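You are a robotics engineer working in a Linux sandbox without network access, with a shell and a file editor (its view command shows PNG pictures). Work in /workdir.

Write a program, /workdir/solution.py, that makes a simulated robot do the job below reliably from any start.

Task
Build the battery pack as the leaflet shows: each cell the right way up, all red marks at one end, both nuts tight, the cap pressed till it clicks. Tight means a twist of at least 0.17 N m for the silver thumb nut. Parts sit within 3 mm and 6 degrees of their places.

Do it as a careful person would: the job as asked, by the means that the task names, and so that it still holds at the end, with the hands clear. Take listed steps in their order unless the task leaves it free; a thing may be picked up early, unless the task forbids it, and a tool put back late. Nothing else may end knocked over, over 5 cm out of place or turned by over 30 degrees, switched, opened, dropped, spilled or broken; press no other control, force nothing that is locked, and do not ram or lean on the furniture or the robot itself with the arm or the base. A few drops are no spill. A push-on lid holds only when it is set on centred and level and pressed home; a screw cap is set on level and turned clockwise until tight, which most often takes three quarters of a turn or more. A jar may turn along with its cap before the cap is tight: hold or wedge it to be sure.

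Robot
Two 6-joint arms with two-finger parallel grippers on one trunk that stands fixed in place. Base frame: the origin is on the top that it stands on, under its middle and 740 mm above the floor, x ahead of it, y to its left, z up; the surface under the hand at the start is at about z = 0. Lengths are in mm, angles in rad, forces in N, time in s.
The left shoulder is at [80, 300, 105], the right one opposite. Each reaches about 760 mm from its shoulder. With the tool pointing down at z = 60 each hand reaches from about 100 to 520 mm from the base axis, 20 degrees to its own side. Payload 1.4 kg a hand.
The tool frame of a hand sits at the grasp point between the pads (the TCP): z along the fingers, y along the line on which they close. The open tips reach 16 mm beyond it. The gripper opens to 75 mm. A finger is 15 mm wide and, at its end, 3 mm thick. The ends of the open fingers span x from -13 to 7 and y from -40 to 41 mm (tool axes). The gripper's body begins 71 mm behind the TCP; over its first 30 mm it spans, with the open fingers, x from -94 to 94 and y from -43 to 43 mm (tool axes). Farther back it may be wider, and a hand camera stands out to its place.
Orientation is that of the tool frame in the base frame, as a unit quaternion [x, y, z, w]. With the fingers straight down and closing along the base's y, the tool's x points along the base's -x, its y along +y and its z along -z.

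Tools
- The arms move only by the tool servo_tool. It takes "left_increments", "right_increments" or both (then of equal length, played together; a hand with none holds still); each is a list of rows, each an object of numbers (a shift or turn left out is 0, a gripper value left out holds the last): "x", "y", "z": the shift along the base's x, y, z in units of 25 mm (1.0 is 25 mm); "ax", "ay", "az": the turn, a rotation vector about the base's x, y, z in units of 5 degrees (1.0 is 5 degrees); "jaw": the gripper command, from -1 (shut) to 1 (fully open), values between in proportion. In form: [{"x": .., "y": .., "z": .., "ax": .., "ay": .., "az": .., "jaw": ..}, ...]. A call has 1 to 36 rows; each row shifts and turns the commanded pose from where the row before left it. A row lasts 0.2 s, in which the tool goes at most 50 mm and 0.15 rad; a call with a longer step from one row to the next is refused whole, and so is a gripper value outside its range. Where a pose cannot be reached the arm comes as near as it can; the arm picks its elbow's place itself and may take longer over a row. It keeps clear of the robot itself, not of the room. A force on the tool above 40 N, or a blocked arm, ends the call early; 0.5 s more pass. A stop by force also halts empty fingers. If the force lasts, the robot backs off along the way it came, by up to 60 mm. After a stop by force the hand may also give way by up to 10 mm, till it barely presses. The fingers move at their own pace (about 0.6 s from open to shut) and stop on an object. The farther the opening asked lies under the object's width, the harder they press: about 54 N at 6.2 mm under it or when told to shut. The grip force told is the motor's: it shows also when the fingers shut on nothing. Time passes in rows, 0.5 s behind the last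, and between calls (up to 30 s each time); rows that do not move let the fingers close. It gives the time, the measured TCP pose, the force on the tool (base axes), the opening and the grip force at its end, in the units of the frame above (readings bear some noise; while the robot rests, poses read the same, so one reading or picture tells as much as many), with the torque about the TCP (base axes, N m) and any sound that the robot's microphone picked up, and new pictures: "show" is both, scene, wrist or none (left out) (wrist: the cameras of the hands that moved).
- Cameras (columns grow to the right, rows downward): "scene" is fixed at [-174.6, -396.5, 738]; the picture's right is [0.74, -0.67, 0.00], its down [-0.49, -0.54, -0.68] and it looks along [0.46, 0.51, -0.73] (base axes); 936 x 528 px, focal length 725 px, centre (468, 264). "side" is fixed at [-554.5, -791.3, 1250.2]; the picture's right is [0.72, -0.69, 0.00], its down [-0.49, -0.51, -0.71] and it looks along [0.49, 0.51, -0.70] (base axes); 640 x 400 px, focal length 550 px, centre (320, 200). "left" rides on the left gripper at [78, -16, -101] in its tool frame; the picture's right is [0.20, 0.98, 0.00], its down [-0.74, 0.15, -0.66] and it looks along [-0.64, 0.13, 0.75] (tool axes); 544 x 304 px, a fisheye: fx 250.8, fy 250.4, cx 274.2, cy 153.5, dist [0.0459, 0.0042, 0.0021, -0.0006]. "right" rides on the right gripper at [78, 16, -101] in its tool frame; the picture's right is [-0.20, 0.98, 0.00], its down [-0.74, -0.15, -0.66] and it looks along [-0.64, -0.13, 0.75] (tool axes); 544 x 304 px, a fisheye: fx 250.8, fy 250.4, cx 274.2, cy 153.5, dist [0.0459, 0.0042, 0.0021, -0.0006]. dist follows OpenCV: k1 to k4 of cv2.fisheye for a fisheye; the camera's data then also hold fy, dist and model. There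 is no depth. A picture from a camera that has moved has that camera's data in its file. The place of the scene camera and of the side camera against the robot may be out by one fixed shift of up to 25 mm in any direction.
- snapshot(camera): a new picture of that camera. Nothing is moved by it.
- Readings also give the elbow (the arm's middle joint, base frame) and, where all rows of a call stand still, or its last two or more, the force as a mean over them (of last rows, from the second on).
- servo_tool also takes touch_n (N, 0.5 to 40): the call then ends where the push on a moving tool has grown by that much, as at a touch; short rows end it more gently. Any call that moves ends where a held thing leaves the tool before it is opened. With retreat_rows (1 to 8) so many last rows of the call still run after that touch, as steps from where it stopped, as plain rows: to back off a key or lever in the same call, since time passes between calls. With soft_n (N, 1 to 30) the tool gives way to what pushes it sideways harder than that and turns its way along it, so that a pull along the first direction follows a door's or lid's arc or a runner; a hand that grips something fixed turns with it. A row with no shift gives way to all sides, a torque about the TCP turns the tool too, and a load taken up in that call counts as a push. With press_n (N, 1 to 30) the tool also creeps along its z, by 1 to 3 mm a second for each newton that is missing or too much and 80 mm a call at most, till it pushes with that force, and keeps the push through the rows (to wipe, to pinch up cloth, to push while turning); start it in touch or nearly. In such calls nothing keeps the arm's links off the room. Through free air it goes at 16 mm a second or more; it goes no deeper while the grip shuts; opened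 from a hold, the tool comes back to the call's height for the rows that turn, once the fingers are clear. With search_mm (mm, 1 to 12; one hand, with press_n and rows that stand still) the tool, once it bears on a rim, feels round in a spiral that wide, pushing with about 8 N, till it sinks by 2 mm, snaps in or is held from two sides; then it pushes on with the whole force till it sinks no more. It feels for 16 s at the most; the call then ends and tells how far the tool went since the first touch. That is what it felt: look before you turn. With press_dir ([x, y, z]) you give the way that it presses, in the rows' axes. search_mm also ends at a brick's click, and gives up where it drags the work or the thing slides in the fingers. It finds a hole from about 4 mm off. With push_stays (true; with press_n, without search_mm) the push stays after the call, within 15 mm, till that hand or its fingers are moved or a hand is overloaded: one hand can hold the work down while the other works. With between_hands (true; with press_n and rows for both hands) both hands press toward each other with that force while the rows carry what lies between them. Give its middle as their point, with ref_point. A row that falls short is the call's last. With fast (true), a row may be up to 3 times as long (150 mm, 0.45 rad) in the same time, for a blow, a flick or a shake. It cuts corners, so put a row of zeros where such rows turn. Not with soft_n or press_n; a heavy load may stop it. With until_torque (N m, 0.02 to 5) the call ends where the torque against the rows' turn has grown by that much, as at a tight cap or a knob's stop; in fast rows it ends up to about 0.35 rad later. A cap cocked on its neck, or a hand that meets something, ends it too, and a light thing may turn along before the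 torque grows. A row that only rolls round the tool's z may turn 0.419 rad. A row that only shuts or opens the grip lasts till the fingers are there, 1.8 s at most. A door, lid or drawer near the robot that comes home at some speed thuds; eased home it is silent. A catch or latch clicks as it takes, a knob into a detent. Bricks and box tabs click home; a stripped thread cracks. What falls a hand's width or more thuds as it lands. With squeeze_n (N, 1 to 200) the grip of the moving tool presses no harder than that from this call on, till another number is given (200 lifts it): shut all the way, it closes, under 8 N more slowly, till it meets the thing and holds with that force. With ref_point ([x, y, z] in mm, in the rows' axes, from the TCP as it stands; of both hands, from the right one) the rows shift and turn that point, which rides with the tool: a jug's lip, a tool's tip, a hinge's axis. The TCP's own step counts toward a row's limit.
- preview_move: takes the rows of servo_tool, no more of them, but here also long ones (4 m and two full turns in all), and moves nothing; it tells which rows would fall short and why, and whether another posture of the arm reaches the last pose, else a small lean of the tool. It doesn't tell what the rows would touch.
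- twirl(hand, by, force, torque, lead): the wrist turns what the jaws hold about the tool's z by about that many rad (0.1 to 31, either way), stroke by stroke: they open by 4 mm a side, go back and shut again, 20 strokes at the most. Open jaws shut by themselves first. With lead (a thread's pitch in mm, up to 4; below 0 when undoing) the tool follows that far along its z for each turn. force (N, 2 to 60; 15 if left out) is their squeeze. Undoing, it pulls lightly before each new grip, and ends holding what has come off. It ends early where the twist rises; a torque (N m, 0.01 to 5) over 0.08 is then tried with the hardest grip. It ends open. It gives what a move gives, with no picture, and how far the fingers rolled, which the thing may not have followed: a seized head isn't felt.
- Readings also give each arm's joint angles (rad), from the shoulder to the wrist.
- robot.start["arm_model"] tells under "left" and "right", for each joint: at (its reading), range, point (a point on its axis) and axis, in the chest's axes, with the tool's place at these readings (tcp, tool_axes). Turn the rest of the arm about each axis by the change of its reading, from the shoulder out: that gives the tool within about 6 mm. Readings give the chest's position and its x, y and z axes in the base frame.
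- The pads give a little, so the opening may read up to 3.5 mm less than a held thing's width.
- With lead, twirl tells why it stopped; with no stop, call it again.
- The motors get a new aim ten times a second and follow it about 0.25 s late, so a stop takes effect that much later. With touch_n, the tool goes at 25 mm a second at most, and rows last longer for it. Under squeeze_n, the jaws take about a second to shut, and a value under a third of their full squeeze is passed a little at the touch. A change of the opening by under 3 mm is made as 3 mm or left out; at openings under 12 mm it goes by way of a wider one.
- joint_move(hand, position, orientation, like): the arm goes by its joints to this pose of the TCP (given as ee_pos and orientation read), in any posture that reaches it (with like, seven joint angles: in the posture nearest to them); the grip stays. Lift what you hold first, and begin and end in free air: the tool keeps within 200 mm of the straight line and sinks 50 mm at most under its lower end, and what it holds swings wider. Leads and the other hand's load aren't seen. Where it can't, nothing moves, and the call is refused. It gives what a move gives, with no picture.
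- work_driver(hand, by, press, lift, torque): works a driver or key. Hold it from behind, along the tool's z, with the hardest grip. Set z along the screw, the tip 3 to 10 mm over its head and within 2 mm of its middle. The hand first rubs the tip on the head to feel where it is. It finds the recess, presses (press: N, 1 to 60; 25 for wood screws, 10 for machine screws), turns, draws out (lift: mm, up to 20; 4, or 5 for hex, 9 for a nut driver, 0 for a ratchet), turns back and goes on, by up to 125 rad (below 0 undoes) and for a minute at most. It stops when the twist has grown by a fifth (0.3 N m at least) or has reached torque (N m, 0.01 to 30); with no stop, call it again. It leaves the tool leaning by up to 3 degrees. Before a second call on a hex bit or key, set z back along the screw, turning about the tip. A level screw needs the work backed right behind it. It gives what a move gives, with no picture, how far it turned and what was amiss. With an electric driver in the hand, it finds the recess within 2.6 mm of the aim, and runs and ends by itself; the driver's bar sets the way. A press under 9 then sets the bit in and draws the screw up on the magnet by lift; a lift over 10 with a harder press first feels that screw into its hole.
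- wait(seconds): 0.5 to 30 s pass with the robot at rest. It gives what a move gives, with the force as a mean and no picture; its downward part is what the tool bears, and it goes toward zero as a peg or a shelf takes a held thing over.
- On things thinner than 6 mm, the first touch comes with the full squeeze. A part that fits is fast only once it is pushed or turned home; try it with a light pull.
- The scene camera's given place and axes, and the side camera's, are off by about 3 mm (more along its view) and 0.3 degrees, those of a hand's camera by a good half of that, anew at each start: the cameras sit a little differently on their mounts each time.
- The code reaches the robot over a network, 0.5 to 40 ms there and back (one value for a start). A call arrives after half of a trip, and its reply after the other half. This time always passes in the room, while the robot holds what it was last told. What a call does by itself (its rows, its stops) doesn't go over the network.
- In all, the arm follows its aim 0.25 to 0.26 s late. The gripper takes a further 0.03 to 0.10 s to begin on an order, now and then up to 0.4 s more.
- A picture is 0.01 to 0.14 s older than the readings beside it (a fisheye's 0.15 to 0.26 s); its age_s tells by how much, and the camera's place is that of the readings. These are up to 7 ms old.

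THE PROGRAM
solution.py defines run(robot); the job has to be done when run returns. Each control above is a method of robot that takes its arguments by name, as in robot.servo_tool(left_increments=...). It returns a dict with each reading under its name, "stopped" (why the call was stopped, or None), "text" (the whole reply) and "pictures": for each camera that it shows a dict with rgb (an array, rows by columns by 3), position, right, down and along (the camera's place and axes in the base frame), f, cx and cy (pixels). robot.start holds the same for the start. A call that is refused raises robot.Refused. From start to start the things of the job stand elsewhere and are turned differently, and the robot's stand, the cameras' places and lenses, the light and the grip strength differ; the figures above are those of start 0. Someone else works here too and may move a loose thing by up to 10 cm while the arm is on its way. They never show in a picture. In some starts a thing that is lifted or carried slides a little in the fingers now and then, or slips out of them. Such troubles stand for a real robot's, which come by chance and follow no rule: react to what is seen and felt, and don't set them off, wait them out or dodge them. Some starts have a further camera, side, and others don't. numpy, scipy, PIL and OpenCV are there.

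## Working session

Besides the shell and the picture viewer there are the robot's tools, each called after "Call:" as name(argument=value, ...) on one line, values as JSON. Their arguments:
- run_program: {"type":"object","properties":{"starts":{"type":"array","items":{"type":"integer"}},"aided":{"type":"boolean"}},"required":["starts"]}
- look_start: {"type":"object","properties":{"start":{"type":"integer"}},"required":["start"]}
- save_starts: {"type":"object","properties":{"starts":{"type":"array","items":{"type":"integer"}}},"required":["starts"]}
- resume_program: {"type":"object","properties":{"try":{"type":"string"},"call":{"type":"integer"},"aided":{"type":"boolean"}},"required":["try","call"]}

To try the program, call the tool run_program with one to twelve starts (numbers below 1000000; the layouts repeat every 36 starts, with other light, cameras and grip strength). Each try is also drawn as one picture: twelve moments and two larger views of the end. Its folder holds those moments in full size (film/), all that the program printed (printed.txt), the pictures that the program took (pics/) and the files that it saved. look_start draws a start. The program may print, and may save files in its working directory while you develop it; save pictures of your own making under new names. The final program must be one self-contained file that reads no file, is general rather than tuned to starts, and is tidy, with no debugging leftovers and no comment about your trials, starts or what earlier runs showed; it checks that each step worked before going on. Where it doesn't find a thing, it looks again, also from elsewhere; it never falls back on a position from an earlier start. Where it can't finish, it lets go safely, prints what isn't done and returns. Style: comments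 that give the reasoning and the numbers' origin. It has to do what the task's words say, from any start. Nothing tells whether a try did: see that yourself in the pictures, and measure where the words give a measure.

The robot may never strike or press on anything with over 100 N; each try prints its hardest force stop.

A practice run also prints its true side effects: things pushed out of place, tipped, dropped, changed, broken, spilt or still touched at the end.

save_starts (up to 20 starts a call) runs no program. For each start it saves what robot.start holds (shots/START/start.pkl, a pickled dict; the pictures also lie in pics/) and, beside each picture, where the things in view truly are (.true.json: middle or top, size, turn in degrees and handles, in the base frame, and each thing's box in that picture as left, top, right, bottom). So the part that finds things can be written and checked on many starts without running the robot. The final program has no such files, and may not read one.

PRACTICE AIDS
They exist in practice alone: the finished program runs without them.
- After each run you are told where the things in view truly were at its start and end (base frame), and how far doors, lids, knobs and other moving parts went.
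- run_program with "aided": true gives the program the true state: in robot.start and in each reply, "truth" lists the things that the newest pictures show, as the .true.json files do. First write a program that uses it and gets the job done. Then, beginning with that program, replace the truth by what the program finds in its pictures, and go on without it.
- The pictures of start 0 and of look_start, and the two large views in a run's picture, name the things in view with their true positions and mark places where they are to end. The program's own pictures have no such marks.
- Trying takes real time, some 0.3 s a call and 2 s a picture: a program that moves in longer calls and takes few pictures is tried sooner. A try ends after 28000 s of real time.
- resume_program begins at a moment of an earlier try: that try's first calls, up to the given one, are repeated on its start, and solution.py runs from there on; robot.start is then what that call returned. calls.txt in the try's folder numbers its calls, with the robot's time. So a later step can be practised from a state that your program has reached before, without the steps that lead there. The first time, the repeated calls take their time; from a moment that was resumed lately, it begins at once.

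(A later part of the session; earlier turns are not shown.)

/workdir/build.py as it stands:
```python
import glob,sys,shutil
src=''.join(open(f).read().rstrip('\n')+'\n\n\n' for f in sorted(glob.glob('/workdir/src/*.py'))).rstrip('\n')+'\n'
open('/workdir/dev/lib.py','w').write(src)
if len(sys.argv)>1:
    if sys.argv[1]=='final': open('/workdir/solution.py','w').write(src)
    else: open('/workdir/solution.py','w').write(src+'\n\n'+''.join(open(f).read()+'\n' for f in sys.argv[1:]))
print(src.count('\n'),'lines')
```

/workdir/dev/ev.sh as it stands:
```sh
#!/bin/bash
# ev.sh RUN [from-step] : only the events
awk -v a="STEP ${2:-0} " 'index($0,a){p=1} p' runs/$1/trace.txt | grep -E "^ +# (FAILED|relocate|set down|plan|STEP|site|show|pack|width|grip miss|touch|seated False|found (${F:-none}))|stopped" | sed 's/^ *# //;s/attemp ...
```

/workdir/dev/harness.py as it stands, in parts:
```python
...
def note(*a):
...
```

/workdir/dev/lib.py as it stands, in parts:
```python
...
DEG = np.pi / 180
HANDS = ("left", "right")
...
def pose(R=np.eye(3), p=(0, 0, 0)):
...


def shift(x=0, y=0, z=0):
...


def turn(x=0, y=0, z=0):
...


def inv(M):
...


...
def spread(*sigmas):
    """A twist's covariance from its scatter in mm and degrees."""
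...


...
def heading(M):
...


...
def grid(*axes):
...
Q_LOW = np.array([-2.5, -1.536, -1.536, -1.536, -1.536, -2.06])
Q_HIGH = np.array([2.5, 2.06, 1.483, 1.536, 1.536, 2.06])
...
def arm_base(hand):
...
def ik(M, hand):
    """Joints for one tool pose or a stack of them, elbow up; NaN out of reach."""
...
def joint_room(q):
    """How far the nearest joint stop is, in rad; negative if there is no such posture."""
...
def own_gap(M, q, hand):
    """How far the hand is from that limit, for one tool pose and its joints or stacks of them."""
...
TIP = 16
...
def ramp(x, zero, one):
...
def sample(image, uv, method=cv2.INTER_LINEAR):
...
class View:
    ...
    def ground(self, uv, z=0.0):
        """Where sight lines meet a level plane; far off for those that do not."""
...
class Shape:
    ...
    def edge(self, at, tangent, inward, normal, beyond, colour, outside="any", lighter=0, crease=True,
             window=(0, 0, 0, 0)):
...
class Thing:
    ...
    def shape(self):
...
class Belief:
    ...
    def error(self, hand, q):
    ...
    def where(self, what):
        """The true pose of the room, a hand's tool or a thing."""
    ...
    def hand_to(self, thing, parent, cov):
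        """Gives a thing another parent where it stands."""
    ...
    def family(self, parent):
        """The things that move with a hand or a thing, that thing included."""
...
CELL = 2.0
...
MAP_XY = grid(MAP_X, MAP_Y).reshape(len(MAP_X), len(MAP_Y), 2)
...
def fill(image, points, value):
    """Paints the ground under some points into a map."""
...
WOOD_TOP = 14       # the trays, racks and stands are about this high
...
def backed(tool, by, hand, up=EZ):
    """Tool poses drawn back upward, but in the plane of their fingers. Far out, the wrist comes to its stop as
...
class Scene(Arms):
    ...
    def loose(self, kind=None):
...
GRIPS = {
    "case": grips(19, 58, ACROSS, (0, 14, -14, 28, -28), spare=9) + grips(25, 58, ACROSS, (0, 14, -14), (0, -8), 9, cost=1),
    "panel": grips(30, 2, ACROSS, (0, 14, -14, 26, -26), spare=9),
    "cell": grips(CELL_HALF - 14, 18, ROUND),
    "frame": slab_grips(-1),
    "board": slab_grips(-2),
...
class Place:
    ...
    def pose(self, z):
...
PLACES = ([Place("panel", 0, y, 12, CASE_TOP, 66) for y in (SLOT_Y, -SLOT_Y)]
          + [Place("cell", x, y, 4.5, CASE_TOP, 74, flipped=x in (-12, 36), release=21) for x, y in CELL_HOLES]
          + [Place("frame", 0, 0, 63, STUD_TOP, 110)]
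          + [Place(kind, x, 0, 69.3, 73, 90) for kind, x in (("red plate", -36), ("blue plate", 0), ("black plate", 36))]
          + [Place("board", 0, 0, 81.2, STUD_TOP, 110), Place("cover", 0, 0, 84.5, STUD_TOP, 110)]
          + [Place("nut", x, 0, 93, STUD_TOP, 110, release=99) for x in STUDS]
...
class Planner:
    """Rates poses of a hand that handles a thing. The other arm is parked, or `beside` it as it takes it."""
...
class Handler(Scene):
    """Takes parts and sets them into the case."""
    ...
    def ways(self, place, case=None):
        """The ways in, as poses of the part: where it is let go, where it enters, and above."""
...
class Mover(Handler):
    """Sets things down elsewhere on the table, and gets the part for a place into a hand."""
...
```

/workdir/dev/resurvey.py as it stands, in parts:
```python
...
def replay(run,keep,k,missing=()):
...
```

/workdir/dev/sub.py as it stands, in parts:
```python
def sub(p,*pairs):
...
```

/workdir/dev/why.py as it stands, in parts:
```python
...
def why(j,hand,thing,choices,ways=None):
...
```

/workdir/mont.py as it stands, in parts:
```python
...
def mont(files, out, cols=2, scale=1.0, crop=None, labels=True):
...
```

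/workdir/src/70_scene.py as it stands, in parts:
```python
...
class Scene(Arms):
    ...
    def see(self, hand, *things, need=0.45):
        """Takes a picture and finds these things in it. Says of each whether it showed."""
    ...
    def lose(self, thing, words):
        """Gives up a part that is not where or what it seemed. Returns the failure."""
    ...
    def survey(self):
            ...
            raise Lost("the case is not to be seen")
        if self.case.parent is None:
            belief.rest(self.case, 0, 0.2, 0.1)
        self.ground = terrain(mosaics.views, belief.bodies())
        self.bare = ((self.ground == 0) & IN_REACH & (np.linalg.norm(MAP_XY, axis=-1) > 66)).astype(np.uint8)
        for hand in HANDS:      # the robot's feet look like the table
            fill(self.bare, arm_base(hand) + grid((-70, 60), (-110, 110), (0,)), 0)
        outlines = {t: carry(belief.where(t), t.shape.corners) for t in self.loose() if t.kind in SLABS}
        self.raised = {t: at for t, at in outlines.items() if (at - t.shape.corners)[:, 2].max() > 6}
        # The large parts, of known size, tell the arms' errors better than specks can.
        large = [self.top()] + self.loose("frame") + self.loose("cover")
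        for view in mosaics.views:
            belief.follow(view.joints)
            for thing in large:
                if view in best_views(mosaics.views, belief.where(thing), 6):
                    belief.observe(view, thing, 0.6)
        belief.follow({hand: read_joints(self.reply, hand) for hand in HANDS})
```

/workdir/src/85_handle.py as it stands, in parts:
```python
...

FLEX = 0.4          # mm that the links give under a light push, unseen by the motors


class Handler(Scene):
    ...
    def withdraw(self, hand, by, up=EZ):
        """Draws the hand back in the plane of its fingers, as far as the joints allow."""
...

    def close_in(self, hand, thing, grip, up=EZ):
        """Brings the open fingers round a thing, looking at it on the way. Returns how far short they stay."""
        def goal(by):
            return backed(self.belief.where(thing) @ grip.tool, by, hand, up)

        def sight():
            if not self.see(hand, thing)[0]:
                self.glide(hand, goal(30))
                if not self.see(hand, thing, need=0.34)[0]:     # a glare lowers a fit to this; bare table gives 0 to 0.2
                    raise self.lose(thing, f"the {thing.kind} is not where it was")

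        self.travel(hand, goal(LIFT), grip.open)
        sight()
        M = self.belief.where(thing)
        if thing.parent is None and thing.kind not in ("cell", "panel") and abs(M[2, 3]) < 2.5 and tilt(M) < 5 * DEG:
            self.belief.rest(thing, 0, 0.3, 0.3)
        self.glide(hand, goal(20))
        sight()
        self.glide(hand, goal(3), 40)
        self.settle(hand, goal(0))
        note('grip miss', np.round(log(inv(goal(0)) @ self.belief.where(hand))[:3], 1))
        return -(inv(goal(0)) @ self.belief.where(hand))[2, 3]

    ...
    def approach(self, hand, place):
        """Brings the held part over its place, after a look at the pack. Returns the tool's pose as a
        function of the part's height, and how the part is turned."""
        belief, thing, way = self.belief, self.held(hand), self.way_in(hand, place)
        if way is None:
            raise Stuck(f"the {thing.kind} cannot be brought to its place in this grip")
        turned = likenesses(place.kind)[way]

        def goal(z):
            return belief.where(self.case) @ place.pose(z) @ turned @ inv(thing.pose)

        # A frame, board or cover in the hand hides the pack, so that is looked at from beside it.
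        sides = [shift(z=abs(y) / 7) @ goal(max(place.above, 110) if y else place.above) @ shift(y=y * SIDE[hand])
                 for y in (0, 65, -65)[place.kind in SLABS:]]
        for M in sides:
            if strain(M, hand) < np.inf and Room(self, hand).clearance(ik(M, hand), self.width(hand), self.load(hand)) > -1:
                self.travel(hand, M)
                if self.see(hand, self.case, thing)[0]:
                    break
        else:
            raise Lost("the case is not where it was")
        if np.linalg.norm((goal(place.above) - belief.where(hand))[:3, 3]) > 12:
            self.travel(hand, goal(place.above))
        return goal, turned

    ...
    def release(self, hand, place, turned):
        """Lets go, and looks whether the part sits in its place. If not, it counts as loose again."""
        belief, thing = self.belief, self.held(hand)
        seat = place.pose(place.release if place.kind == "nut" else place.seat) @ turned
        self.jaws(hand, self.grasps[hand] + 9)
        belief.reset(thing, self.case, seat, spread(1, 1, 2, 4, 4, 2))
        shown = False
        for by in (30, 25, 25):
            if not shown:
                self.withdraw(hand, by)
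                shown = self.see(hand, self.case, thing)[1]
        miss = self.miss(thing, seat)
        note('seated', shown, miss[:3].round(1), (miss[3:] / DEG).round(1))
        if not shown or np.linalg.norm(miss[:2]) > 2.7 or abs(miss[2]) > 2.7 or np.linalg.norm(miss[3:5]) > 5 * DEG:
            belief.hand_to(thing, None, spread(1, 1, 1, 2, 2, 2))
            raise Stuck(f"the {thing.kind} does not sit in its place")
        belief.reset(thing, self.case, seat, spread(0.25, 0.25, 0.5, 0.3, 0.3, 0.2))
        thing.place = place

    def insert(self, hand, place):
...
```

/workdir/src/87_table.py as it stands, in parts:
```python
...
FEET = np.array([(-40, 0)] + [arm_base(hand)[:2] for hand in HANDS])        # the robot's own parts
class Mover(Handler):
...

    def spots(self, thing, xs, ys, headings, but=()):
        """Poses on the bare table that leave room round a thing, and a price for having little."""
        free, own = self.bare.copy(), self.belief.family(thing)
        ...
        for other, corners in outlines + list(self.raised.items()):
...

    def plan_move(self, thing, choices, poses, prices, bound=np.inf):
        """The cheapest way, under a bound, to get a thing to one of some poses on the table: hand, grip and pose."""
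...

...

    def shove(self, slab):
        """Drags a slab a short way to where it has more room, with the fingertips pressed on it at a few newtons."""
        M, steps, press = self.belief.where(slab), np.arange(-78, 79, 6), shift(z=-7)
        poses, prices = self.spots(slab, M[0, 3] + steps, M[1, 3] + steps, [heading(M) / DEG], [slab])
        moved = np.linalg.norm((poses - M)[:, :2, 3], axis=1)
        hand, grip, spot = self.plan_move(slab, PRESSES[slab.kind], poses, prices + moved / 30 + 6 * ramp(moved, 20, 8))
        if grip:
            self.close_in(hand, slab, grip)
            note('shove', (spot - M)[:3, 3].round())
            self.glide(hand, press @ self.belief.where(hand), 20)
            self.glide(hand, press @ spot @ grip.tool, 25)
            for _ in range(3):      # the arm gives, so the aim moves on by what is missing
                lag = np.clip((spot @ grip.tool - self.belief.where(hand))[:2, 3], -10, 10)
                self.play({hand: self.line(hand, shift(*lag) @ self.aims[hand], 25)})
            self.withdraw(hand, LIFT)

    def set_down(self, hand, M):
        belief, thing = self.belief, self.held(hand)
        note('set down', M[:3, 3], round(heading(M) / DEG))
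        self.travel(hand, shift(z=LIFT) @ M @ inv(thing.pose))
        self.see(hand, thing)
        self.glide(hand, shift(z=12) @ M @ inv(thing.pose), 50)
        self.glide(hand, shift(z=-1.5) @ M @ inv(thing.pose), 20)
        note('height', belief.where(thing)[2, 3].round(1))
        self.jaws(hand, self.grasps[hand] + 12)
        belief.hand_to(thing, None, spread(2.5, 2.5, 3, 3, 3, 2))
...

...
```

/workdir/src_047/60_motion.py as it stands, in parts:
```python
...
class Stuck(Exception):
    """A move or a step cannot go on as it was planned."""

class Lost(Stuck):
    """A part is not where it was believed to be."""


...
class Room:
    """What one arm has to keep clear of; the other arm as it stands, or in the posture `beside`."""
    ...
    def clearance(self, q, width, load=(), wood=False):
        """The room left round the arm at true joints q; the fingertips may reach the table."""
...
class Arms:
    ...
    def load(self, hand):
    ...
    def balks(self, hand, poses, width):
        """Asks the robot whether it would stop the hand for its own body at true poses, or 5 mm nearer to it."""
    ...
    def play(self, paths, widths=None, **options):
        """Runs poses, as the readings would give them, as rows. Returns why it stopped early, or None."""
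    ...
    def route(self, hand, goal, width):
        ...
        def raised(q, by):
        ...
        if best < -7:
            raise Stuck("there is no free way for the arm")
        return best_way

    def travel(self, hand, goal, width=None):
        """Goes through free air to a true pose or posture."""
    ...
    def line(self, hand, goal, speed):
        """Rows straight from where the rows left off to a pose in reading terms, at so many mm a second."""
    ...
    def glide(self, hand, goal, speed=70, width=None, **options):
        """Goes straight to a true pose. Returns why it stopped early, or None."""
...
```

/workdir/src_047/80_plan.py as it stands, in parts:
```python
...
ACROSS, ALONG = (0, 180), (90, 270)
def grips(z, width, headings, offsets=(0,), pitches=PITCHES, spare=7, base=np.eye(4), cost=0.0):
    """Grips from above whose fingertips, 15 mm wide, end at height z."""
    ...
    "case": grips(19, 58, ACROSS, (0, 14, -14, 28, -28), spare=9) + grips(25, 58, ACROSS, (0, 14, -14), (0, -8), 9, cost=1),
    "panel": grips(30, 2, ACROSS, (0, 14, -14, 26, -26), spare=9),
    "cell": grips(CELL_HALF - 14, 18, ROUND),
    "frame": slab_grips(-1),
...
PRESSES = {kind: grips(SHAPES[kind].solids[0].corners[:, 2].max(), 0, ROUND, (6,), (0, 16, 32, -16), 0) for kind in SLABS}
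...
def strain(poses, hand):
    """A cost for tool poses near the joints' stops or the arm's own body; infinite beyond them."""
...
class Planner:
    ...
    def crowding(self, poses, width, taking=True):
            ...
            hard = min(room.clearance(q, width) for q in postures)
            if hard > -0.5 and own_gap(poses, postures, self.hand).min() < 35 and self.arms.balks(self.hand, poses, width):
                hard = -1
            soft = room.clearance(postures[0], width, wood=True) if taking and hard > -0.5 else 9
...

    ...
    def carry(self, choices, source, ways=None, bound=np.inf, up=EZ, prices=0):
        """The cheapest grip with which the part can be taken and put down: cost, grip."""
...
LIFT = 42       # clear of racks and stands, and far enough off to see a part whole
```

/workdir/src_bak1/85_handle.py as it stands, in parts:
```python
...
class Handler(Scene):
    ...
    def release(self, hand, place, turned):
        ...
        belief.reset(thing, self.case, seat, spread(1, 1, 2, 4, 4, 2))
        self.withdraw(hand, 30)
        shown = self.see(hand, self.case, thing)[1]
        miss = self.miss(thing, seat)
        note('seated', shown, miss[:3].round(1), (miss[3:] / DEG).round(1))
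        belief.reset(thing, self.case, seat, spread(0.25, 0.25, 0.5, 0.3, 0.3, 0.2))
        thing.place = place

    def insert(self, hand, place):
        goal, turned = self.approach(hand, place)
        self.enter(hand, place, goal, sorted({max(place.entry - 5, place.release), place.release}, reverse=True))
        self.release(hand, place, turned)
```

```bash
cd /workdir && cp -r src src_049 && cat dev/sub.py && grep -n -A6 "^def carry\|^def grid\|^def sample\|^def ramp" src/*.py | cut -c1-150 && cat > /tmp/e1.py <<'E'
import sys;sys.path.insert(0,'/workdir/dev')
from sub import *
sub('85_handle.py','''        for M in sides:
            if strain(M, hand) < np.inf and Room(self, hand).clearance(ik(M, hand), self.width(hand), self.load(hand)) > -1:
                self.travel(hand, M)
                if self.see(hand, self.case, thing)[0]:
                    break
        else:
            raise Lost("the case is not where it was")
''','''        if not any(self.see(hand, self.case, thing)[0] for _ in self.tour(hand, sides)):
            raise Lost("the case is not where it was")
''')
sub('85_handle.py','''    def close_in(self, hand''','''    def tour(self, hand, poses):
        """Stops at each of these poses that the hand has a free way to."""
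        for M in poses:
            q, width = ik(M, hand), self.width(hand)
            if strain(M, hand) < np.inf and Room(self, hand).clearance(q, width, self.load(hand)) > -1:
                try:
                    self.travel(hand, q)
                except Barred:
                    continue
                yield M

    def close_in(self, hand''')
sub('60_motion.py','''class Lost(Stuck):''','''class Barred(Stuck):
    """No way was found for an arm, so it has not moved."""


class Lost(Stuck):''')
sub('60_motion.py','raise Stuck("there is no free way for the arm")','raise Barred("there is no free way for the arm")')
sub('85_handle.py','''        shown = False
        for by in (30, 25, 25):
            if not shown:
                self.withdraw(hand, by)
                shown = self.see(hand, self.case, thing)[1]
        miss = self.miss(thing, seat)
        note('seated', shown, miss[:3].round(1), (miss[3:] / DEG).round(1))
        if not shown or np.linalg.norm(miss[:2]) > 2.7 or abs(miss[2]) > 2.7 or np.linalg.norm(miss[3:5]) > 5 * DEG:
            belief.hand_to(thing, None, spread(1, 1, 1, 2, 2, 2))
            raise Stuck(f"the {thing.kind} does not sit in its place")
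''','''        self.withdraw(hand, 30)
        # Neighbours or a glare may hide it from here, but not from all sides.
        tool, axis = belief.where(hand), shift(*belief.where(thing)[:2, 3])
        sides = [axis @ turn(z=a * DEG) @ inv(axis) @ tool @ shift(z=-25) for a in (0, 45, -45, 100, -100, 180)]
        shown = (self.see(hand, self.case, thing)[1]
                 or any(self.see(hand, self.case, thing, need=FAINT)[1] for _ in self.tour(hand, sides)))
        miss = self.miss(thing, seat)
        note('seated', shown, miss[:3].round(1), (miss[3:] / DEG).round(1))
        if not shown or np.linalg.norm(miss[:2]) > 2.7 or abs(miss[2]) > 2.7 or np.linalg.norm(miss[3:5]) > 5 * DEG:
            belief.hand_to(thing, None, spread(1, 1, 1, 2, 2, 2))
            words = f"the {thing.kind} does not sit in its place"
            raise Stuck(words) if shown else self.lose(thing, words)
''')
sub('85_handle.py','need=0.34)[0]:     # a glare lowers a fit to this; bare table gives 0 to 0.2','need=FAINT)[0]:')
sub('85_handle.py','''unseen by the motors
''','''unseen by the motors
FAINT = 0.34        # a glare lowers the quality of a true fit to this; bare table gives 0 to 0.2
''')
sub('80_plan.py','''            if hard > -0.5 and own_gap(poses, postures, self.hand).min() < 35 and self.arms.balks(self.hand, poses, width):
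''','''            # The robot also keeps the hand, which is 190 mm wide, off a trunk between its shoulders.
            near = own_gap(poses, postures, self.hand).min() < 35 or poses[0, 0, 3] < 170
            if hard > -0.5 and near and self.arms.balks(self.hand, poses, width):
''')
s=open('/workdir/src/87_table.py').read()
a,b=s.index('    def spots('),s.index('    def plan_move(')
s=s[:a]+'''    def margins(self, thing, poses, points, but=()):
        """For each pose of a thing, how far each point of its plan is from all else on the table."""
        free, own = self.bare.copy(), self.belief.family(thing)
        outlines = [(t, carry(self.belief.where(t), t.shape.corners)) for t in self.belief.things if t not in own]
        for other, corners in outlines + list(self.raised.items()):
            if other not in but:
                fill(free, corners, 0)
        cells = (points @ poses[:, :2, :2].transpose(0, 2, 1) + poses[:, None, :2, 3] - MAP_XY[0, 0]) / CELL
        return sample(cv2.distanceTransform(free, cv2.DIST_L2, 5) * CELL, cells[..., ::-1])

    def spots(self, thing, xs, ys, headings, but=()):
        """Poses on the bare table that leave room round a thing, and a price for having little."""
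        poses = np.array([shift(x, y) for x, y in grid(xs, ys)])[:, None] @ [turn(z=a * DEG) for a in headings]
        poses, low, high = poses.reshape(-1, 4, 4), thing.shape.corners.min(0), thing.shape.corners.max(0)
        plan = grid(np.linspace(low[0], high[0], 11), np.linspace(low[1], high[1], 5))
        least = self.margins(thing, poses, plan, but).min(1)
        return poses[least > 9], 3 * ramp(least[least > 9], 45, 9) ** 2

'''+s[b:]
a,b=s.index('    def shove('),s.index('    def set_down(')
s=s[:a]+'''    def shove(self, slab):
        """Drags a slab to where the fingers have room beside it, with the fingertips pressed on it at a few newtons."""
        M, moves, press = self.belief.where(slab), grid(*[np.arange(-108, 109, 4)] * 2), shift(z=-7)
        start = shift(*M[:2, 3]) @ turn(z=heading(M))
        poses, midway = (np.array([shift(*part * move) @ start for move in moves]) for part in (1, 0.5))
        plan, moved = grid(np.linspace(-66, 66, 11), np.linspace(-25, 25, 5)), np.linalg.norm(moves, axis=1)
        now, passing, then = (self.margins(slab, at, plan, [slab]) for at in (start[None], midway, poses))
        # It has to end on the bare table, and must not be dragged over more than it lies on already.
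        able = (then.min(1) > 1) & ((passing < 1).sum(1) <= (now < 1).sum())
        fingers = self.margins(slab, poses, grid((-50, -34, -8, 8, 34, 50), (-33, 33)), [slab])
        room = fingers.reshape(len(poses), 3, 4).min(2).max(1)
        prices = 9 * ramp(room, 14, 2) + 3 * ramp(then.min(1), 25, 1) + moved / 30 + 6 * ramp(moved, 20, 8)
        hand, grip, spot = self.plan_move(slab, PRESSES[slab.kind], poses[able], prices[able])
        if grip:
            self.close_in(hand, slab, grip)
            note('shove', (spot - M)[:3, 3].round())
            self.glide(hand, press @ self.belief.where(hand), 20)
            self.glide(hand, press @ spot @ grip.tool, 25)
            for _ in range(8):      # the arm gives, so the aim moves on by what is missing
                lag = np.clip((spot @ grip.tool - self.belief.where(hand))[:2, 3], -8, 8)
                if np.linalg.norm(lag) < 2 or self.play({hand: self.line(hand, shift(*lag) @ self.aims[hand], 25)}):
                    break
            self.withdraw(hand, LIFT)

'''+s[b:]
open('/workdir/src/87_table.py','w').write(s)
sub('70_scene.py','''        self.raised = {t: at for t, at in outlines.items() if (at - t.shape.corners)[:, 2].max() > 6}
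''','''        self.raised = {t: at for t, at in outlines.items() if (at - t.shape.corners)[:, 2].max() > 6}
        # A tray has straight sides, so it goes on under a slab that lies on its edge.
        for rim in cv2.findContours(np.uint8(self.ground == WOOD_TOP), cv2.RETR_EXTERNAL, cv2.CHAIN_APPROX_SIMPLE)[0]:
            if max(cv2.boundingRect(rim)[2:]) * CELL < 330:
                cv2.fillConvexPoly(self.bare, cv2.convexHull(rim), 0)
''')
E
./py /tmp/e1.py && python3 build.py dev/harness.py dev/xrun.py dev/all.py
```

```text
def sub(p,*pairs):
    p='/workdir/src/'+p if not p.startswith('/') else p
    s=open(p).read()
    for a,b in pairs:
        assert s.count(a)==1,(p,s.count(a),a)
        s=s.replace(a,b)
    open(p,'w').write(s)
def cut(p,a,b,new):
    p='/workdir/src/'+p;s=open(p).read();i=s.index(a);j=s.index(b,i) if b else len(s)
    open(p,'w').write(s[:i]+new+s[j:])
src/10_geometry.py:46:def carry(M, points):
src/10_geometry.py-47-    return np.asarray(points) @ M[:3, :3].T + M[:3, 3]
src/10_geometry.py-48-
src/10_geometry.py-49-
src/10_geometry.py-50-def exp(twist):
src/10_geometry.py-51-    return pose(rot(twist[3:]), twist[:3])
src/10_geometry.py-52-
--
src/10_geometry.py:96:def grid(*axes):
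src/10_geometry.py-97-    return np.stack(np.meshgrid(*axes, indexing="ij"), -1).reshape(-1, len(axes)).astype(float)
src/10_geometry.py-98-
src/10_geometry.py-99-
src/10_geometry.py-100-# -------------------------------------------------------------- kinematics
src/10_geometry.py-101-# Link lengths and joint ranges are those of robot.start["arm_model"]. The
src/10_geometry.py-102-# joints are base, shoulder, elbow, wrist pitch, wrist yaw and roll.
--
src/30_views.py:3:def ramp(x, zero, one):
src/30_views.py-4-    return np.clip((x - zero) / (one - zero), 0, 1)
src/30_views.py-5-
src/30_views.py-6-
src/30_views.py-7-def hues(low, high, saturation):
src/30_views.py-8-    """How far a colour lies in a band of hues (degrees) and is strong enough."""
src/30_views.py-9-    def grade(h, s, v):
--
src/30_views.py:35:def sample(image, uv, method=cv2.INTER_LINEAR):
src/30_views.py-36-    flat = np.nan_to_num(uv).astype(np.float32).reshape(-1, 2)
src/30_views.py-37-    count = len(flat)
src/30_views.py-38-    flat = np.pad(flat, ((0, -count % 1024), (0, 0))).reshape(-1, 1024, 2)
src/30_views.py-39-    out = cv2.remap(image, flat, None, method, borderMode=cv2.BORDER_REPLICATE)
src/30_views.py-40-    return out.reshape((-1,) + image.shape[2:])[:count].reshape(uv.shape[:-1] + image.shape[2:])
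src/30_views.py-41-Traceback (most recent call last):
  File "/tmp/e1.py", line 3, in <module>
    sub('85_handle.py','''        for M in sides:
    ~~~^^^^^^^^^^^^^^^^^^^^^^^^^^^^^^^^^^^^^^^^^^
                if strain(M, hand) < np.inf and Room(self, hand).clearance(ik(M, hand), self.width(hand), self.load(hand)) > -1:
                ^^^^^^^^^^^^^^^^^^^^^^^^^^^^^^^^^^^^^^^^^^^^^^^^^^^^^^^^^^^^^^^^^^^^^^^^^^^^^^^^^^^^^^^^^^^^^^^^^^^^^^^^^^^^^^^^
    ...<6 lines>...
                raise Lost("the case is not where it was")
                ^^^^^^^^^^^^^^^^^^^^^^^^^^^^^^^^^^^^^^^^^^
    ''')
    ^^^^
  File "/workdir/dev/sub.py", line 4, in sub
    for a,b in pairs:
        ^^^
ValueError: too many values to unpack (expected 2)
```

```bash
cd /workdir && sed -i 's/^from sub import \*/from sub import sub as _s\ndef sub(p,a,b): _s(p,(a,b))/' /tmp/e1.py && diff -rq src src_049; ./py /tmp/e1.py && python3 build.py dev/harness.py dev/xrun.py dev/all.py; cat dev/resurvey.py; sed -n '/def upgrade/,$p' dev/harness.py; cat dev/xrun.py dev/all.py
```

```text
2621 lines
"""offline survey replay: views(run, job, k-th survey)"""
import sys;sys.path[:0]=['/workdir/dev','/workdir']
from off import *
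import re
def survey_views(run,j,k):
    tr=[l for l in open(f'/workdir/runs/{run}/trace.txt') if l[:1].isdigit()]
    shown=[l for l in tr if "'show'" in l];nums=sorted({int(f.split('/')[-1].split('_')[0]) for f in glob.glob(f'/workdir/runs/{run}/pics/*.png')})
    nums=nums[len(nums)-len(shown):];idx=[n for n,l in zip(nums,shown) if 'look_round' in l][10*k:10*k+10];views=[]
    for n in idx:
        P={h:json.load(open(f'/workdir/runs/{run}/pics/{n:03d}_{h}.json')) for h in HANDS};q={}
        for h,p in P.items():
            u,_,vt=np.linalg.svd(np.array([p[x] for x in('right','down','along')]).T);q[h]=ik(pose(u@vt,p['position'])@inv(j.belief.mounts[h]),h)
        for h,p in P.items():
            v=View.__new__(View);v.hand=h;v.rgb=cv2.imread(f'/workdir/runs/{run}/pics/{n:03d}_{h}.png')[...,::-1].copy();v.focal=np.array([p['f'],p['fy']]);v.centre=np.array([p['cx'],p['cy']]);v.dist=np.array(p['dist']);v.size=np.array(v.rgb.shape[1::-1]);v.joints=q;v.widths=dict.fromkeys(HANDS,0);v.camera=v.robot=v.white=v.unhidden=None;j.belief.aim(v);views.append(v)
    calibrate(views,copy.deepcopy(j.belief));return views
def replay(run,keep,k,missing=()):
    j=load(f'{run}/keep/*_s{keep}.pkl');views=survey_views(run,j,k);j.look_round=lambda:views
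    for m in missing: j.missing[m]=1
    lib.note=print;t=time.time();j.survey();print('cpu',round(time.time()-t));return j,views
if __name__=='__main__':
    j,views=replay(sys.argv[1],int(sys.argv[2]),int(sys.argv[3]),sys.argv[4:])
    ims=[]
    for t in j.loose():
        if t.kind in sys.argv[4:]:
            f=Fit(best_views(views,t.pose,4),t.shape,t.pose,spread(1,1,1,1,1,1));ims+=[showfit(f,i,4,(70,60),t.kind) for i in range(len(f.traces))]
    if ims: mont(ims,'/workdir/v/a.png',4,1)
def upgrade(job):
    for t in job.belief.things:
        if t.place: t.place=next(p for p in PLACES if (p.kind,p.x,p.y)==(t.place.kind,t.place.x,t.place.y))
    b=job.belief
    if not hasattr(job,'haunts'): job.haunts=[t.pose[:2,3] for t in b.things if t.parent is None];job.laid=[]
    if not hasattr(job,'raised'): job.raised={t:carry(b.where(t),t.shape.corners) for t in job.loose() if t.kind in SLABS and (carry(b.where(t),t.shape.corners)-t.shape.corners)[:,2].max()>6};job.bare=job.bare.astype(np.uint8);[fill(job.bare,c,1) for c in job.raised.values()]
    if len(b.arms)==48:
        b.arms=np.insert(b.arms,[24]*6+[48]*6,0)
        for ax in (0,1): b.cov=np.insert(b.cov,[24]*6+[48]*6,0,ax)
        for i in [*range(24,30),*range(54,60)]: b.cov[i,i]=1e-4
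        for t in b.things: t.slot=slice(t.slot.start+12,t.slot.stop+12)
def run(robot):
    job,res=begin(robot,Job)
    JOB[0]=job
    if not res: job.step=0
    steps=job.steps();times=[]
    try:
        while job.step<min(len(steps),LAST):
            note('STEP',job.step,steps[job.step][0]);t=job.reply['t'];c=time.process_time()
            job.attempt(*steps[job.step][1:])
            job.step+=1;keep(job,f's{job.step}');times.append(round(job.reply['t']-t))
        print('built' if job.step==len(steps) else 'ended',job.reply['t'],'cpu',round(time.process_time()),'MB',__import__('resource').getrusage(0).ru_maxrss>>10)
    except Stuck as e: print('STOPPED at',job.step,steps[job.step][0],e)
    except Over: print('OUT OF TIME at',job.step,steps[job.step][0]);return note('times',times)
    note('times',times)
    if LAST>2: job.attempt(job.finish)
LAST=99
```

```bash
cd /workdir && cat > /tmp/t.py <<'E'
import sys;sys.path[:0]=['/workdir/dev','/workdir']
from resurvey import *
from map import plan
n=sum('look_round>look' in l for l in open('/workdir/runs/049_start94/trace.txt'))//10
print(n)
j,views=replay('049_start94',16,n-1)
class Done(Exception):pass
def ci(s,h,t,g): raise Done
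lib.Handler.close_in=ci
pm=lib.Mover.plan_move
def pm2(s,th,ch,poses,prices,bound=np.inf):
    M=s.belief.where(th)
    for i in np.argsort(prices)[:8]: print((poses[i]-M)[:2,3].round(),prices[i].round(2))
    r=pm(s,th,ch,poses,prices,bound);print(r[0],None if r[2] is None else (r[2]-M)[:3,3]);return r
lib.Mover.plan_move=pm2
try:j.shove(j.loose('board')[0])
except Done:pass
g=j.ground.copy()
im=plan(j)
b=np.ascontiguousarray((j.bare*255)[:310,110:660][::-1,::-1]);b=cv2.cvtColor(b,cv2.COLOR_GRAY2BGR)
mont([im,b],'/workdir/v/a.png',2,1.5)
print('panel case')
j=load('049_start83/keep/*_s3.pkl')
from why import why
for t in j.loose('panel'):
    print(j.belief.where(t)[:3,3],heading(j.belief.where(t))/DEG)
    for h in HANDS: why(j,h,t,GRIPS['panel'],j.ways(PLACES[1]))
E
./py /tmp/t.py; N=30 dev/ev.sh 049_start83 1
```

```text
17
pack 0.83 [-0.62 -0.52  2.03 -0.01  0.01  0.  ]
found cover [ 397. -102.   -3.] -180 1 0.89
found board [ 344. -351.    1.] -173 7 0.6
found nut [240.  24.  -0.] 0 1 0.8
found nut [287. -79.  -0.] 0 1 0.79
found cap [336. -19.  -3.] 2 1 0.77
cpu 12
[108. -12.] 5.13
[ 84. -16.] 5.46
[108. -16.] 5.6
[ 80. -16.] 5.89
[ 12. -16.] 6.38
[ 16. -16.] 6.39
[ 92. -12.] 6.43
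[ 20. -16.] 6.49
relocate board right 5.19 [ 7.  1. 20.]
right [108.   -12.    -1.35]
panel case
[502.69 306.48  -1.7 ] 86.74340939965117
left
  1
  of
  80
  p24 [21.  0. 48.] x0.9 jr0.06 own174 fitsTrue clr-20 at[580. 232. 159.] putinf
right
  0
  of
  80
STEP 1 set the case between the arms;site 10.4 2.1;relocate nut left 1.21 [-2.  0. 19.];grip miss [ 0.1 -0.2 -0. ];width 22.0 of 23.5;set down [460. 180.   0.] -90;relocate nut left 1.15 [-1. -0. 19.];grip miss [0.2 0.4 0.4];width 23.7 of 23.5;set down [260. 400.   0.] 0;relocate case right 1.31 [ 6. -0. 36.];grip miss [ 0.6  0.  -0.5];width 57.4 of 58;set down [226.  48.   0.] -90;STEP 2 panel at x 0, y 25.4;plan panel left 0.79 pitch 8 [-18.   0.  47.];grip miss [ 0.8 -0.1  0.2];width 1.3 of 2;STEP 3 panel at x 0, y -25.4;FAILED no hand can get at the panel;pack 0.91 [-0.34 -1.36 -1.61 -0.02 -0.    0.  ];FAILED no hand can get at the panel;pack 0.93 [-0.07 -0.56 -1.35 -0.01  0.    0.  ];FAILED no hand can get at the panel;pack 0.9 [-0.48 -0.65 -0.99 -0.02 -0.    0.  ];plan panel left 5.77 pitch 16 [20. -0. 47.];grip miss [-0.7 -0.  -0.3];width 1.3 of 2;STEP 4 cell at x -36, y -12;plan cell left 0.07 pitch 8 [-4.  0. 35.];
```

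View /workdir/v/a.png

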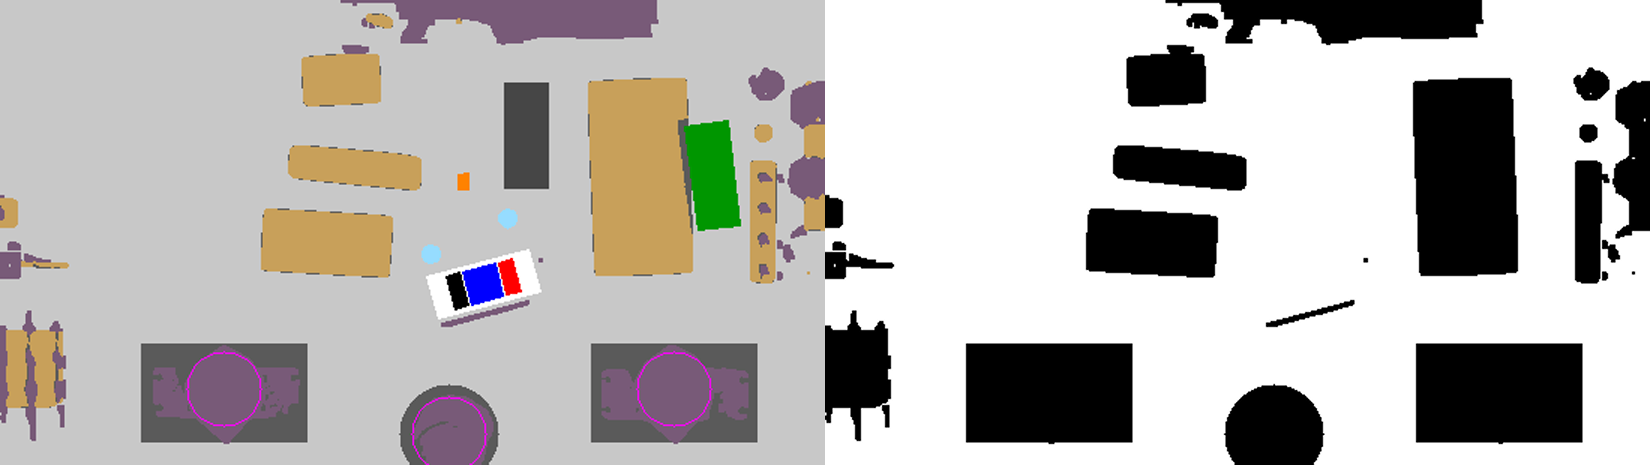

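```bash
cd /workdir && cat > /tmp/t.py <<'E'
import sys;sys.path[:0]=['/workdir/dev','/workdir']
from off import *
j=load('049_start83/keep/*_s3.pkl');t=j.loose('panel')[0];M=j.belief.where(t);P=Planner(j,'left',t)
print(Q_LOW,Q_HIGH,j.belief.error('left',ik(M@GRIPS['panel'][0].tool,'left')))
for g in GRIPS['panel'][:16]:
  r=''
  for lean in (0,3,6,-3,-6):
    T=M@g.tool@shift(z=TIP-4)@turn(x=lean*DEG)@shift(z=4-TIP)
    picks=np.array([backed(T,by,'left') for by in(0,15,LIFT)]);q=ik(picks,'left')
    r+=f" | {lean} {joint_room(q).round(2)} {min(P.room.clearance(x,g.open) for x in q):.0f}"
  print(round(np.arccos(np.clip(-g.tool[2,2],-1,1))/DEG),r)
for f in sorted(glob.glob('/workdir/runs/04[379]_*/keep/*_s1.pkl')):
    j=load(f.split('runs/')[1]);print(f.split('/')[3],[(round(np.linalg.norm(t.pose[:2,3]-arm_base('left')[:2])),round(heading(t.pose)/DEG)) for t in j.loose('panel')],end=';')
E
./py /tmp/t.py
```

```text
[-2.5  -1.54 -1.54 -1.54 -1.54 -2.06] [2.5  2.06 1.48 1.54 1.54 2.06] [-0.04  0.01 -0.   -0.03  0.04 -0.01]
0  | 0 [-0.04  0.23 -1.  ] -19 | 3 [0.08 0.17 0.24] -12 | 6 [0.19 0.14 0.17] -4 | -3 [-0.2 -1.  -1. ] -26 | -6 [-1. -1. -1.] 18
8  | 0 [-0.03  0.22 -1.  ] -15 | 3 [0.09 0.17 0.23] -10 | 6 [0.2  0.14 0.17] -2 | -3 [-0.18 -1.   -1.  ] -23 | -6 [-1. -1. -1.] 18
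16  | 0 [-0.02  0.22 -1.  ] -15 | 3 [0.1  0.17 0.23] -7 | 6 [0.2  0.14 0.17] -2 | -3 [-0.17 -1.   -1.  ] -22 | -6 [-1. -1. -1.] 18
24  | 0 [-0.03  0.21 -1.  ] -15 | 3 [0.09 0.17 0.22] -8 | 6 [0.2  0.14 0.17] -1 | -3 [-0.17 -1.   -1.  ] -23 | -6 [-1. -1. -1.] 18
32  | 0 [-0.05  0.21 -1.  ] -17 | 3 [0.08 0.16 0.21] -9 | 6 [0.19 0.14 0.16] -3 | -3 [-0.2 -1.  -1. ] -25 | -6 [-1. -1. -1.] 18
42  | 0 [-0.09  0.21 -1.  ] -17 | 3 [0.04 0.16 0.21] -10 | 6 [0.17 0.14 0.16] -5 | -3 [-0.26 -1.   -1.  ] -23 | -6 [-1. -1. -1.] 18
12  | 0 [-0.1   0.26 -1.  ] -13 | 3 [0.03 0.18 0.26] -8 | 6 [0.14 0.15 0.18] -5 | -3 [-1. -1. -1.] 18 | -6 [-1. -1. -1.] 18
24  | 0 [-0.19 -1.   -1.  ] -15 | 3 [-0.04  0.19 -1.  ] -11 | 6 [0.08 0.15 0.18] -8 | -3 [-1. -1. -1.] 18 | -6 [-1. -1. -1.] 18
0  | 0 [-0.01  0.2  -1.  ] -16 | 3 [-0.14  0.31 -1.  ] -23 | 6 [-1. -1. -1.] 18 | -3 [0.11 0.16 0.21] -9 | -6 [0.21 0.15 0.16] -3
8  | 0 [-0.04  0.22 -1.  ] -15 | 3 [-0.19 -1.   -1.  ] -22 | 6 [-1. -1. -1.] 18 | -3 [0.07 0.17 0.23] -9 | -6 [0.18 0.14 0.17] -1
16  | 0 [-0.09  0.25 -1.  ] -16 | 3 [-0.26 -1.   -1.  ] -23 | 6 [-1. -1. -1.] 18 | -3 [0.03 0.18 0.26] -9 | -6 [0.14 0.15 0.18] -2
24  | 0 [-0.16  0.29 -1.  ] -18 | 3 [-1. -1. -1.] 18 | 6 [-1. -1. -1.] 18 | -3 [-0.02  0.2   0.31] -10 | -6 [0.09 0.16 0.2 ] -2
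32  | 0 [-0.25 -1.   -1.  ] -20 | 3 [-1. -1. -1.] 18 | 6 [-1. -1. -1.] 18 | -3 [-0.09  0.22 -1.  ] -14 | -6 [0.03 0.17 0.22] -6
42  | 0 [-1. -1. -1.] 18 | 3 [-1. -1. -1.] 18 | 6 [-1. -1. -1.] 18 | -3 [-0.21  0.19 -1.  ] -7 | -6 [-0.06  0.18  0.22] -3
12  | 0 [0.01 0.18 0.28] -17 | 3 [-0.12  0.26 -1.  ] -24 | 6 [-1. -1. -1.] 18 | -3 [0.12 0.15 0.19] -12 | -6 [0.23 0.17 0.15] -5
24  | 0 [0.01 0.17 0.23] -19 | 3 [-0.12  0.23 -1.  ] -25 | 6 [-1. -1. -1.] 18 | -3 [0.12 0.15 0.17] -11 | -6 [0.23 0.17 0.15] -5
043_start24 [(380, 100), (416, 100)];043_start25 [(401, 97), (364, 97)];043_start26 [(419, 66), (381, 65)];043_start27 [(410, 92), (368, 91)];043_start28 [(401, 103), (364, 102)];043_start29 [(374, 86), (335, 87)];043_start30 [(439, 85), (400, 85)];043_start31 [(382, 81), (420, 81)];043_start32 [(450, 93), (416, 92)];043_start33 [(446, 85), (409, 85)];043_start34 [(422, 75), (383, 75)];043_start58 [(459, 92), (422, 92)];047_start35 [(449, 83), (412, 84)];047_start72 [(370, 97), (331, 97)];047_start73 [(403, 78), (365, 79)];047_start74 [(468, 104), (436, 104)];047_start75 [(450, 111), (424, 110)];047_start76 [(401, 107), (368, 107)];047_start77 [(419, 101), (382, 101)];047_start78 [(434, 102), (405, 101)];047_start79 [(390, 75), (352, 75)];047_start80 [(460, 91), (424, 91)];047_start81 [(465, 93), (431, 94)];047_start82 [(428, 91), (390, 90)];049_start114 [(434, 101), (405, 101)];049_start115 [(391, 75), (353, 75)];049_start71 [(451, 83), (414, 83)];049_start83 [(405, 86), (443, 87)];049_start84 [(449, 94), (415, 92)];049_start85 [(414, 96), (377, 95)];049_start87 [(396, 83), (357, 83)];049_start88 [(408, 90), (371, 91)];049_start89 [(466, 96), (436, 95)];049_start92 [(384, 78), (421, 81)];049_start94 [(458, 93), (422, 92)];049_start95 [(399, 89), (361, 88)];
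```

```bash
cd /workdir && cat > /tmp/e2.py <<'E'
import sys;sys.path.insert(0,'/workdir/dev')
from sub import *
sub('80_plan.py',('''    "panel": grips(30, 2, ACROSS, (0, 14, -14, 26, -26), spare=9),
''','''    "panel": grips(30, 2, ACROSS, (0, 14, -14, 26, -26), spare=9) + [       # far out, as its slot's play allows
        grip for lean in (4, -4, 7.5, -7.5) for grip in
        grips(-4, 2, ACROSS, (0, 20, -20), (0, 16, -12), 9, shift(z=34) @ turn(x=lean * DEG), 0.6 * abs(lean))],
'''))
sub('87_table.py',('''        fingers = self.margins(slab, poses, grid((-50, -34, -8, 8, 34, 50), (-33, 33)), [slab])
        room = fingers.reshape(len(poses), 3, 4).min(2).max(1)
        prices = 9 * ramp(room, 14, 2) + 3 * ramp(then.min(1), 25, 1) + moved / 30 + 6 * ramp(moved, 20, 8)
''','''        taking = np.inf
        for x in (-42, 0, 42):      # where along it the fingers may take it
            room = self.margins(slab, poses, grid((x - 8, x + 8), (-33, 33)), [slab]).min(1)
            far = np.linalg.norm((poses @ shift(x))[:, None, :2, 3] - FEET[1:], axis=2).min(1)
            taking = np.minimum(taking, 9 * ramp(room, 14, 2) + 6 * ramp(far, 370, 480) + 6 * ramp(far, 200, 140))
        prices = taking + 3 * ramp(then.min(1), 25, 1) + moved / 30 + 6 * ramp(moved, 20, 8)
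'''))
sub('70_scene.py',('''        # A tray has straight sides, so it goes on under a slab that lies on its edge.
''','''        # A tray, up to 330 mm long, has straight sides, so it goes on under a slab that lies on its edge.
'''))
E
./py /tmp/e2.py && python3 build.py dev/harness.py dev/xrun.py dev/all.py && cat > /tmp/t.py <<'E'
import sys;sys.path[:0]=['/workdir/dev','/workdir']
from resurvey import *
for f in ['049_start83/keep/*_s3.pkl','049_start89/keep/*_s3.pkl','047_start74/keep/*_s3.pkl','049_start94/keep/*_s3.pkl','049_start84/keep/*_s3.pkl']:
    j=load(f);t0=time.time();c,h,t,g=j.plan(PLACES[1],j.loose('panel'));print(f,c,h,g and (g.cost,g.tool[:3,2].round(2)),round(time.time()-t0,1))
j,views=replay('049_start94',16,16)
class Done(Exception):pass
def ci(s,h,t,g): raise Done
lib.Handler.close_in=ci
pm=lib.Mover.plan_move
def pm2(s,th,ch,poses,prices,bound=np.inf):
    M=s.belief.where(th)
    for i in np.argsort(prices)[:8]: print((poses[i]-M)[:2,3].round(),prices[i].round(2))
    r=pm(s,th,ch,poses,prices,bound);print(r[0],None if r[2] is None else (r[2]-M)[:3,3]);return r
lib.Mover.plan_move=pm2
try:j.shove(j.loose('board')[0])
except Done:pass
E
./py /tmp/t.py
```

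```text
2626 lines
049_start83/keep/*_s3.pkl 7.101086934014523 left (4.7844444444444445, array([ 0.28, -0.13, -0.95])) 0.6
049_start89/keep/*_s3.pkl 0.4591734241088799 left (0.28444444444444444, array([-0.28,  0.  , -0.96])) 0.1
047_start74/keep/*_s3.pkl 0.764957578040714 left (0.40694444444444444, array([-0.28,  0.  , -0.96])) 0.1
049_start94/keep/*_s3.pkl 0.8094724095673987 left (0.28444444444444444, array([-0.28,  0.  , -0.96])) 0.1
049_start84/keep/*_s3.pkl 0.6400000000000001 left (0.6400000000000001, array([-0.41,  0.  , -0.91])) 0.1
pack 0.84 [-0.63 -0.36  1.99 -0.    0.01  0.  ]
found cover [ 397. -102.   -3.] -180 1 0.89
found board [ 344. -351.    1.] -173 7 0.59
found nut [240.  24.  -0.] 0 1 0.8
found nut [287. -79.  -0.] 0 1 0.79
found cap [336. -19.  -3.] 2 1 0.77
cpu 12
[ 84. -16.] 5.7
[ 80. -16.] 5.91
[ 12. -16.] 6.38
[ 16. -16.] 6.39
[ 20. -16.] 6.49
[ 24. -16.] 6.55
[ 56. -12.] 6.62
[ 72. -12.] 6.63
relocate board right 5.8 [ 6. -2. 20.]
right [ 84.   -16.    -1.38]
```

```bash
cd /workdir && for r in runs/049_* runs/047_* ; do echo -n "${r#runs/}: "; awk '/# STEP/{s=$3} /# FAILED/{$1="";$2="";printf "[%s]%s; ",s,$0}' $r/trace.txt | cut -c1-420; echo; done | grep -v '^$'; for r in runs/049_*; do tail -qn 400 $r/trace.txt | grep "# times" | cut -c1-170; done
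```

```text
049_start114: 
049_start115: 
049_start71: [13]  the red plate is not where it was; 
049_start83: [3]  no hand can get at the panel; [3]  no hand can get at the panel; [3]  no hand can get at the panel; 
049_start84: [12]  the frame slipped from the fingers; 
049_start85: [11]  the cell does not sit in its place; [11]  no hand can get at the cell; [11]  no hand can get at the cell; [11]  no hand can get at the cell; [11]  no hand can get at the cell; [11]  no hand can get at the cell; 
049_start87: [14]  the blue plate is not where it was; [15]  the black plate does not sit in its place; [16]  no hand can get at the board; [16]  no hand can get at the board; [16]  no hand can get at the board; [16]  no hand can get at the board; [20]  the nut does not go in; 
049_start88: 
049_start89: 
049_start92: [12]  the frame slipped from the fingers; 
049_start94: [14]  no hand can get at the board; [14]  no hand can get at the board; [14]  no hand can get at the board; [15]  the black plate is not where it was; [16]  no hand can get at the board; [16]  no hand can get at the board; [16]  no hand can get at the board; [16]  no hand can get at the board; [16]  no hand can get at the board; [16]  no hand can get at the board; 
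049_start95: [16]  the board slipped from the fingers; 
047_start35: [12]  the frame is not where it was; [12]  the frame does not go in; [12]  the frame does not go in; [23]  the fingers missed the cap; [23]  the fingers missed the cap; [23]  the fingers missed the cap; [23]  the fingers missed the cap; [23]  the fingers missed the cap; [23]  the fingers missed the cap; 
047_start72: [2]  the panel does not go in; [2]  the panel is not where it was; [12]  the case is not where it was; [22]  the nut is not on its stud; [22]  the arms stopped while looking round: out of reach; 
047_start73: [7]  the cell slipped from the fingers; 
047_start74: 
047_start75: [18]  the nut is not where it was; 
047_start76: 
047_start77: [1]  the fingers missed the nut; [1]  the nut is not where it was; 
047_start78: [23]  the fingers missed the cap; [23]  the fingers missed the cap; [23]  the fingers missed the cap; [23]  the fingers missed the cap; [23]  the fingers missed the cap; [23]  the fingers missed the cap; 
047_start79: [14]  no blue plate is to be seen; [14]  no blue plate is to be seen; [14]  no blue plate is to be seen; [14]  no blue plate is to be seen; [14]  no blue plate is to be seen; [14]  no blue plate is to be seen; 
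047_start80: [1]  the frame is not where it was; 
047_start81: 
047_start82: [14]  no hand can get at the blue plate; 
   # times [45, 0, 54, 25, 35, 34, 64, 69, 31, 30, 62, 61, 31, 194, 40, 37, 66, 36, 32, 198, 31, 255, 106, 41]
   # times [46, 0, 50, 33, 36, 33, 69, 65, 30, 35, 75, 84, 39, 32, 365, 40, 36, 31, 36, 177, 34, 250, 103, 76]
   # times [45, 120, 32, 26, 31, 39, 64, 78, 28, 39, 66, 69, 35, 116, 37, 39, 33, 39, 27, 182, 40, 271, 104, 41]
   # times [45, 109, 38, 262, 31, 34, 62, 71, 32, 32, 69, 95, 44, 54, 30, 56, 39, 60, 31, 177, 27, 275, 109, 35]
   # times [45, 88, 31, 27, 28, 33, 60, 71, 32, 29, 81, 78, 113, 38, 35, 29, 32, 29, 34, 176, 24, 256, 90, 55]
   # times [45, 93, 24, 56, 30, 35, 60, 69, 30, 34, 67]
   # times [45, 85, 25, 28, 31, 29, 72, 68, 36, 63, 75, 140, 35, 44, 416, 104, 450, 31, 28, 191, 220, 230, 116, 41]
   # times [46, 242, 37, 41, 32, 31, 58, 68, 32, 32, 62, 81, 37, 30, 34, 31, 65, 35, 40, 187, 32, 231, 94, 36]
   # times [45, 48, 36, 35, 41, 60, 74, 77, 29, 41, 66, 72, 32, 36, 199, 55, 26, 35, 94, 363, 34, 307, 192, 41]
   # times [45, 236, 38, 35, 35, 30, 57, 71, 34, 37, 66, 74, 112, 71, 44, 39, 40, 31, 32, 183, 26, 256, 92, 38]
   # times [45, 78, 27, 24, 35, 34, 60, 61, 27, 31, 62, 69, 30, 192, 653, 114]
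   # times [45, 118, 38, 41, 36, 31, 62, 66, 31, 45, 65, 81, 38, 28, 195, 32, 149, 29, 30, 176, 29, 282, 86, 48]
```

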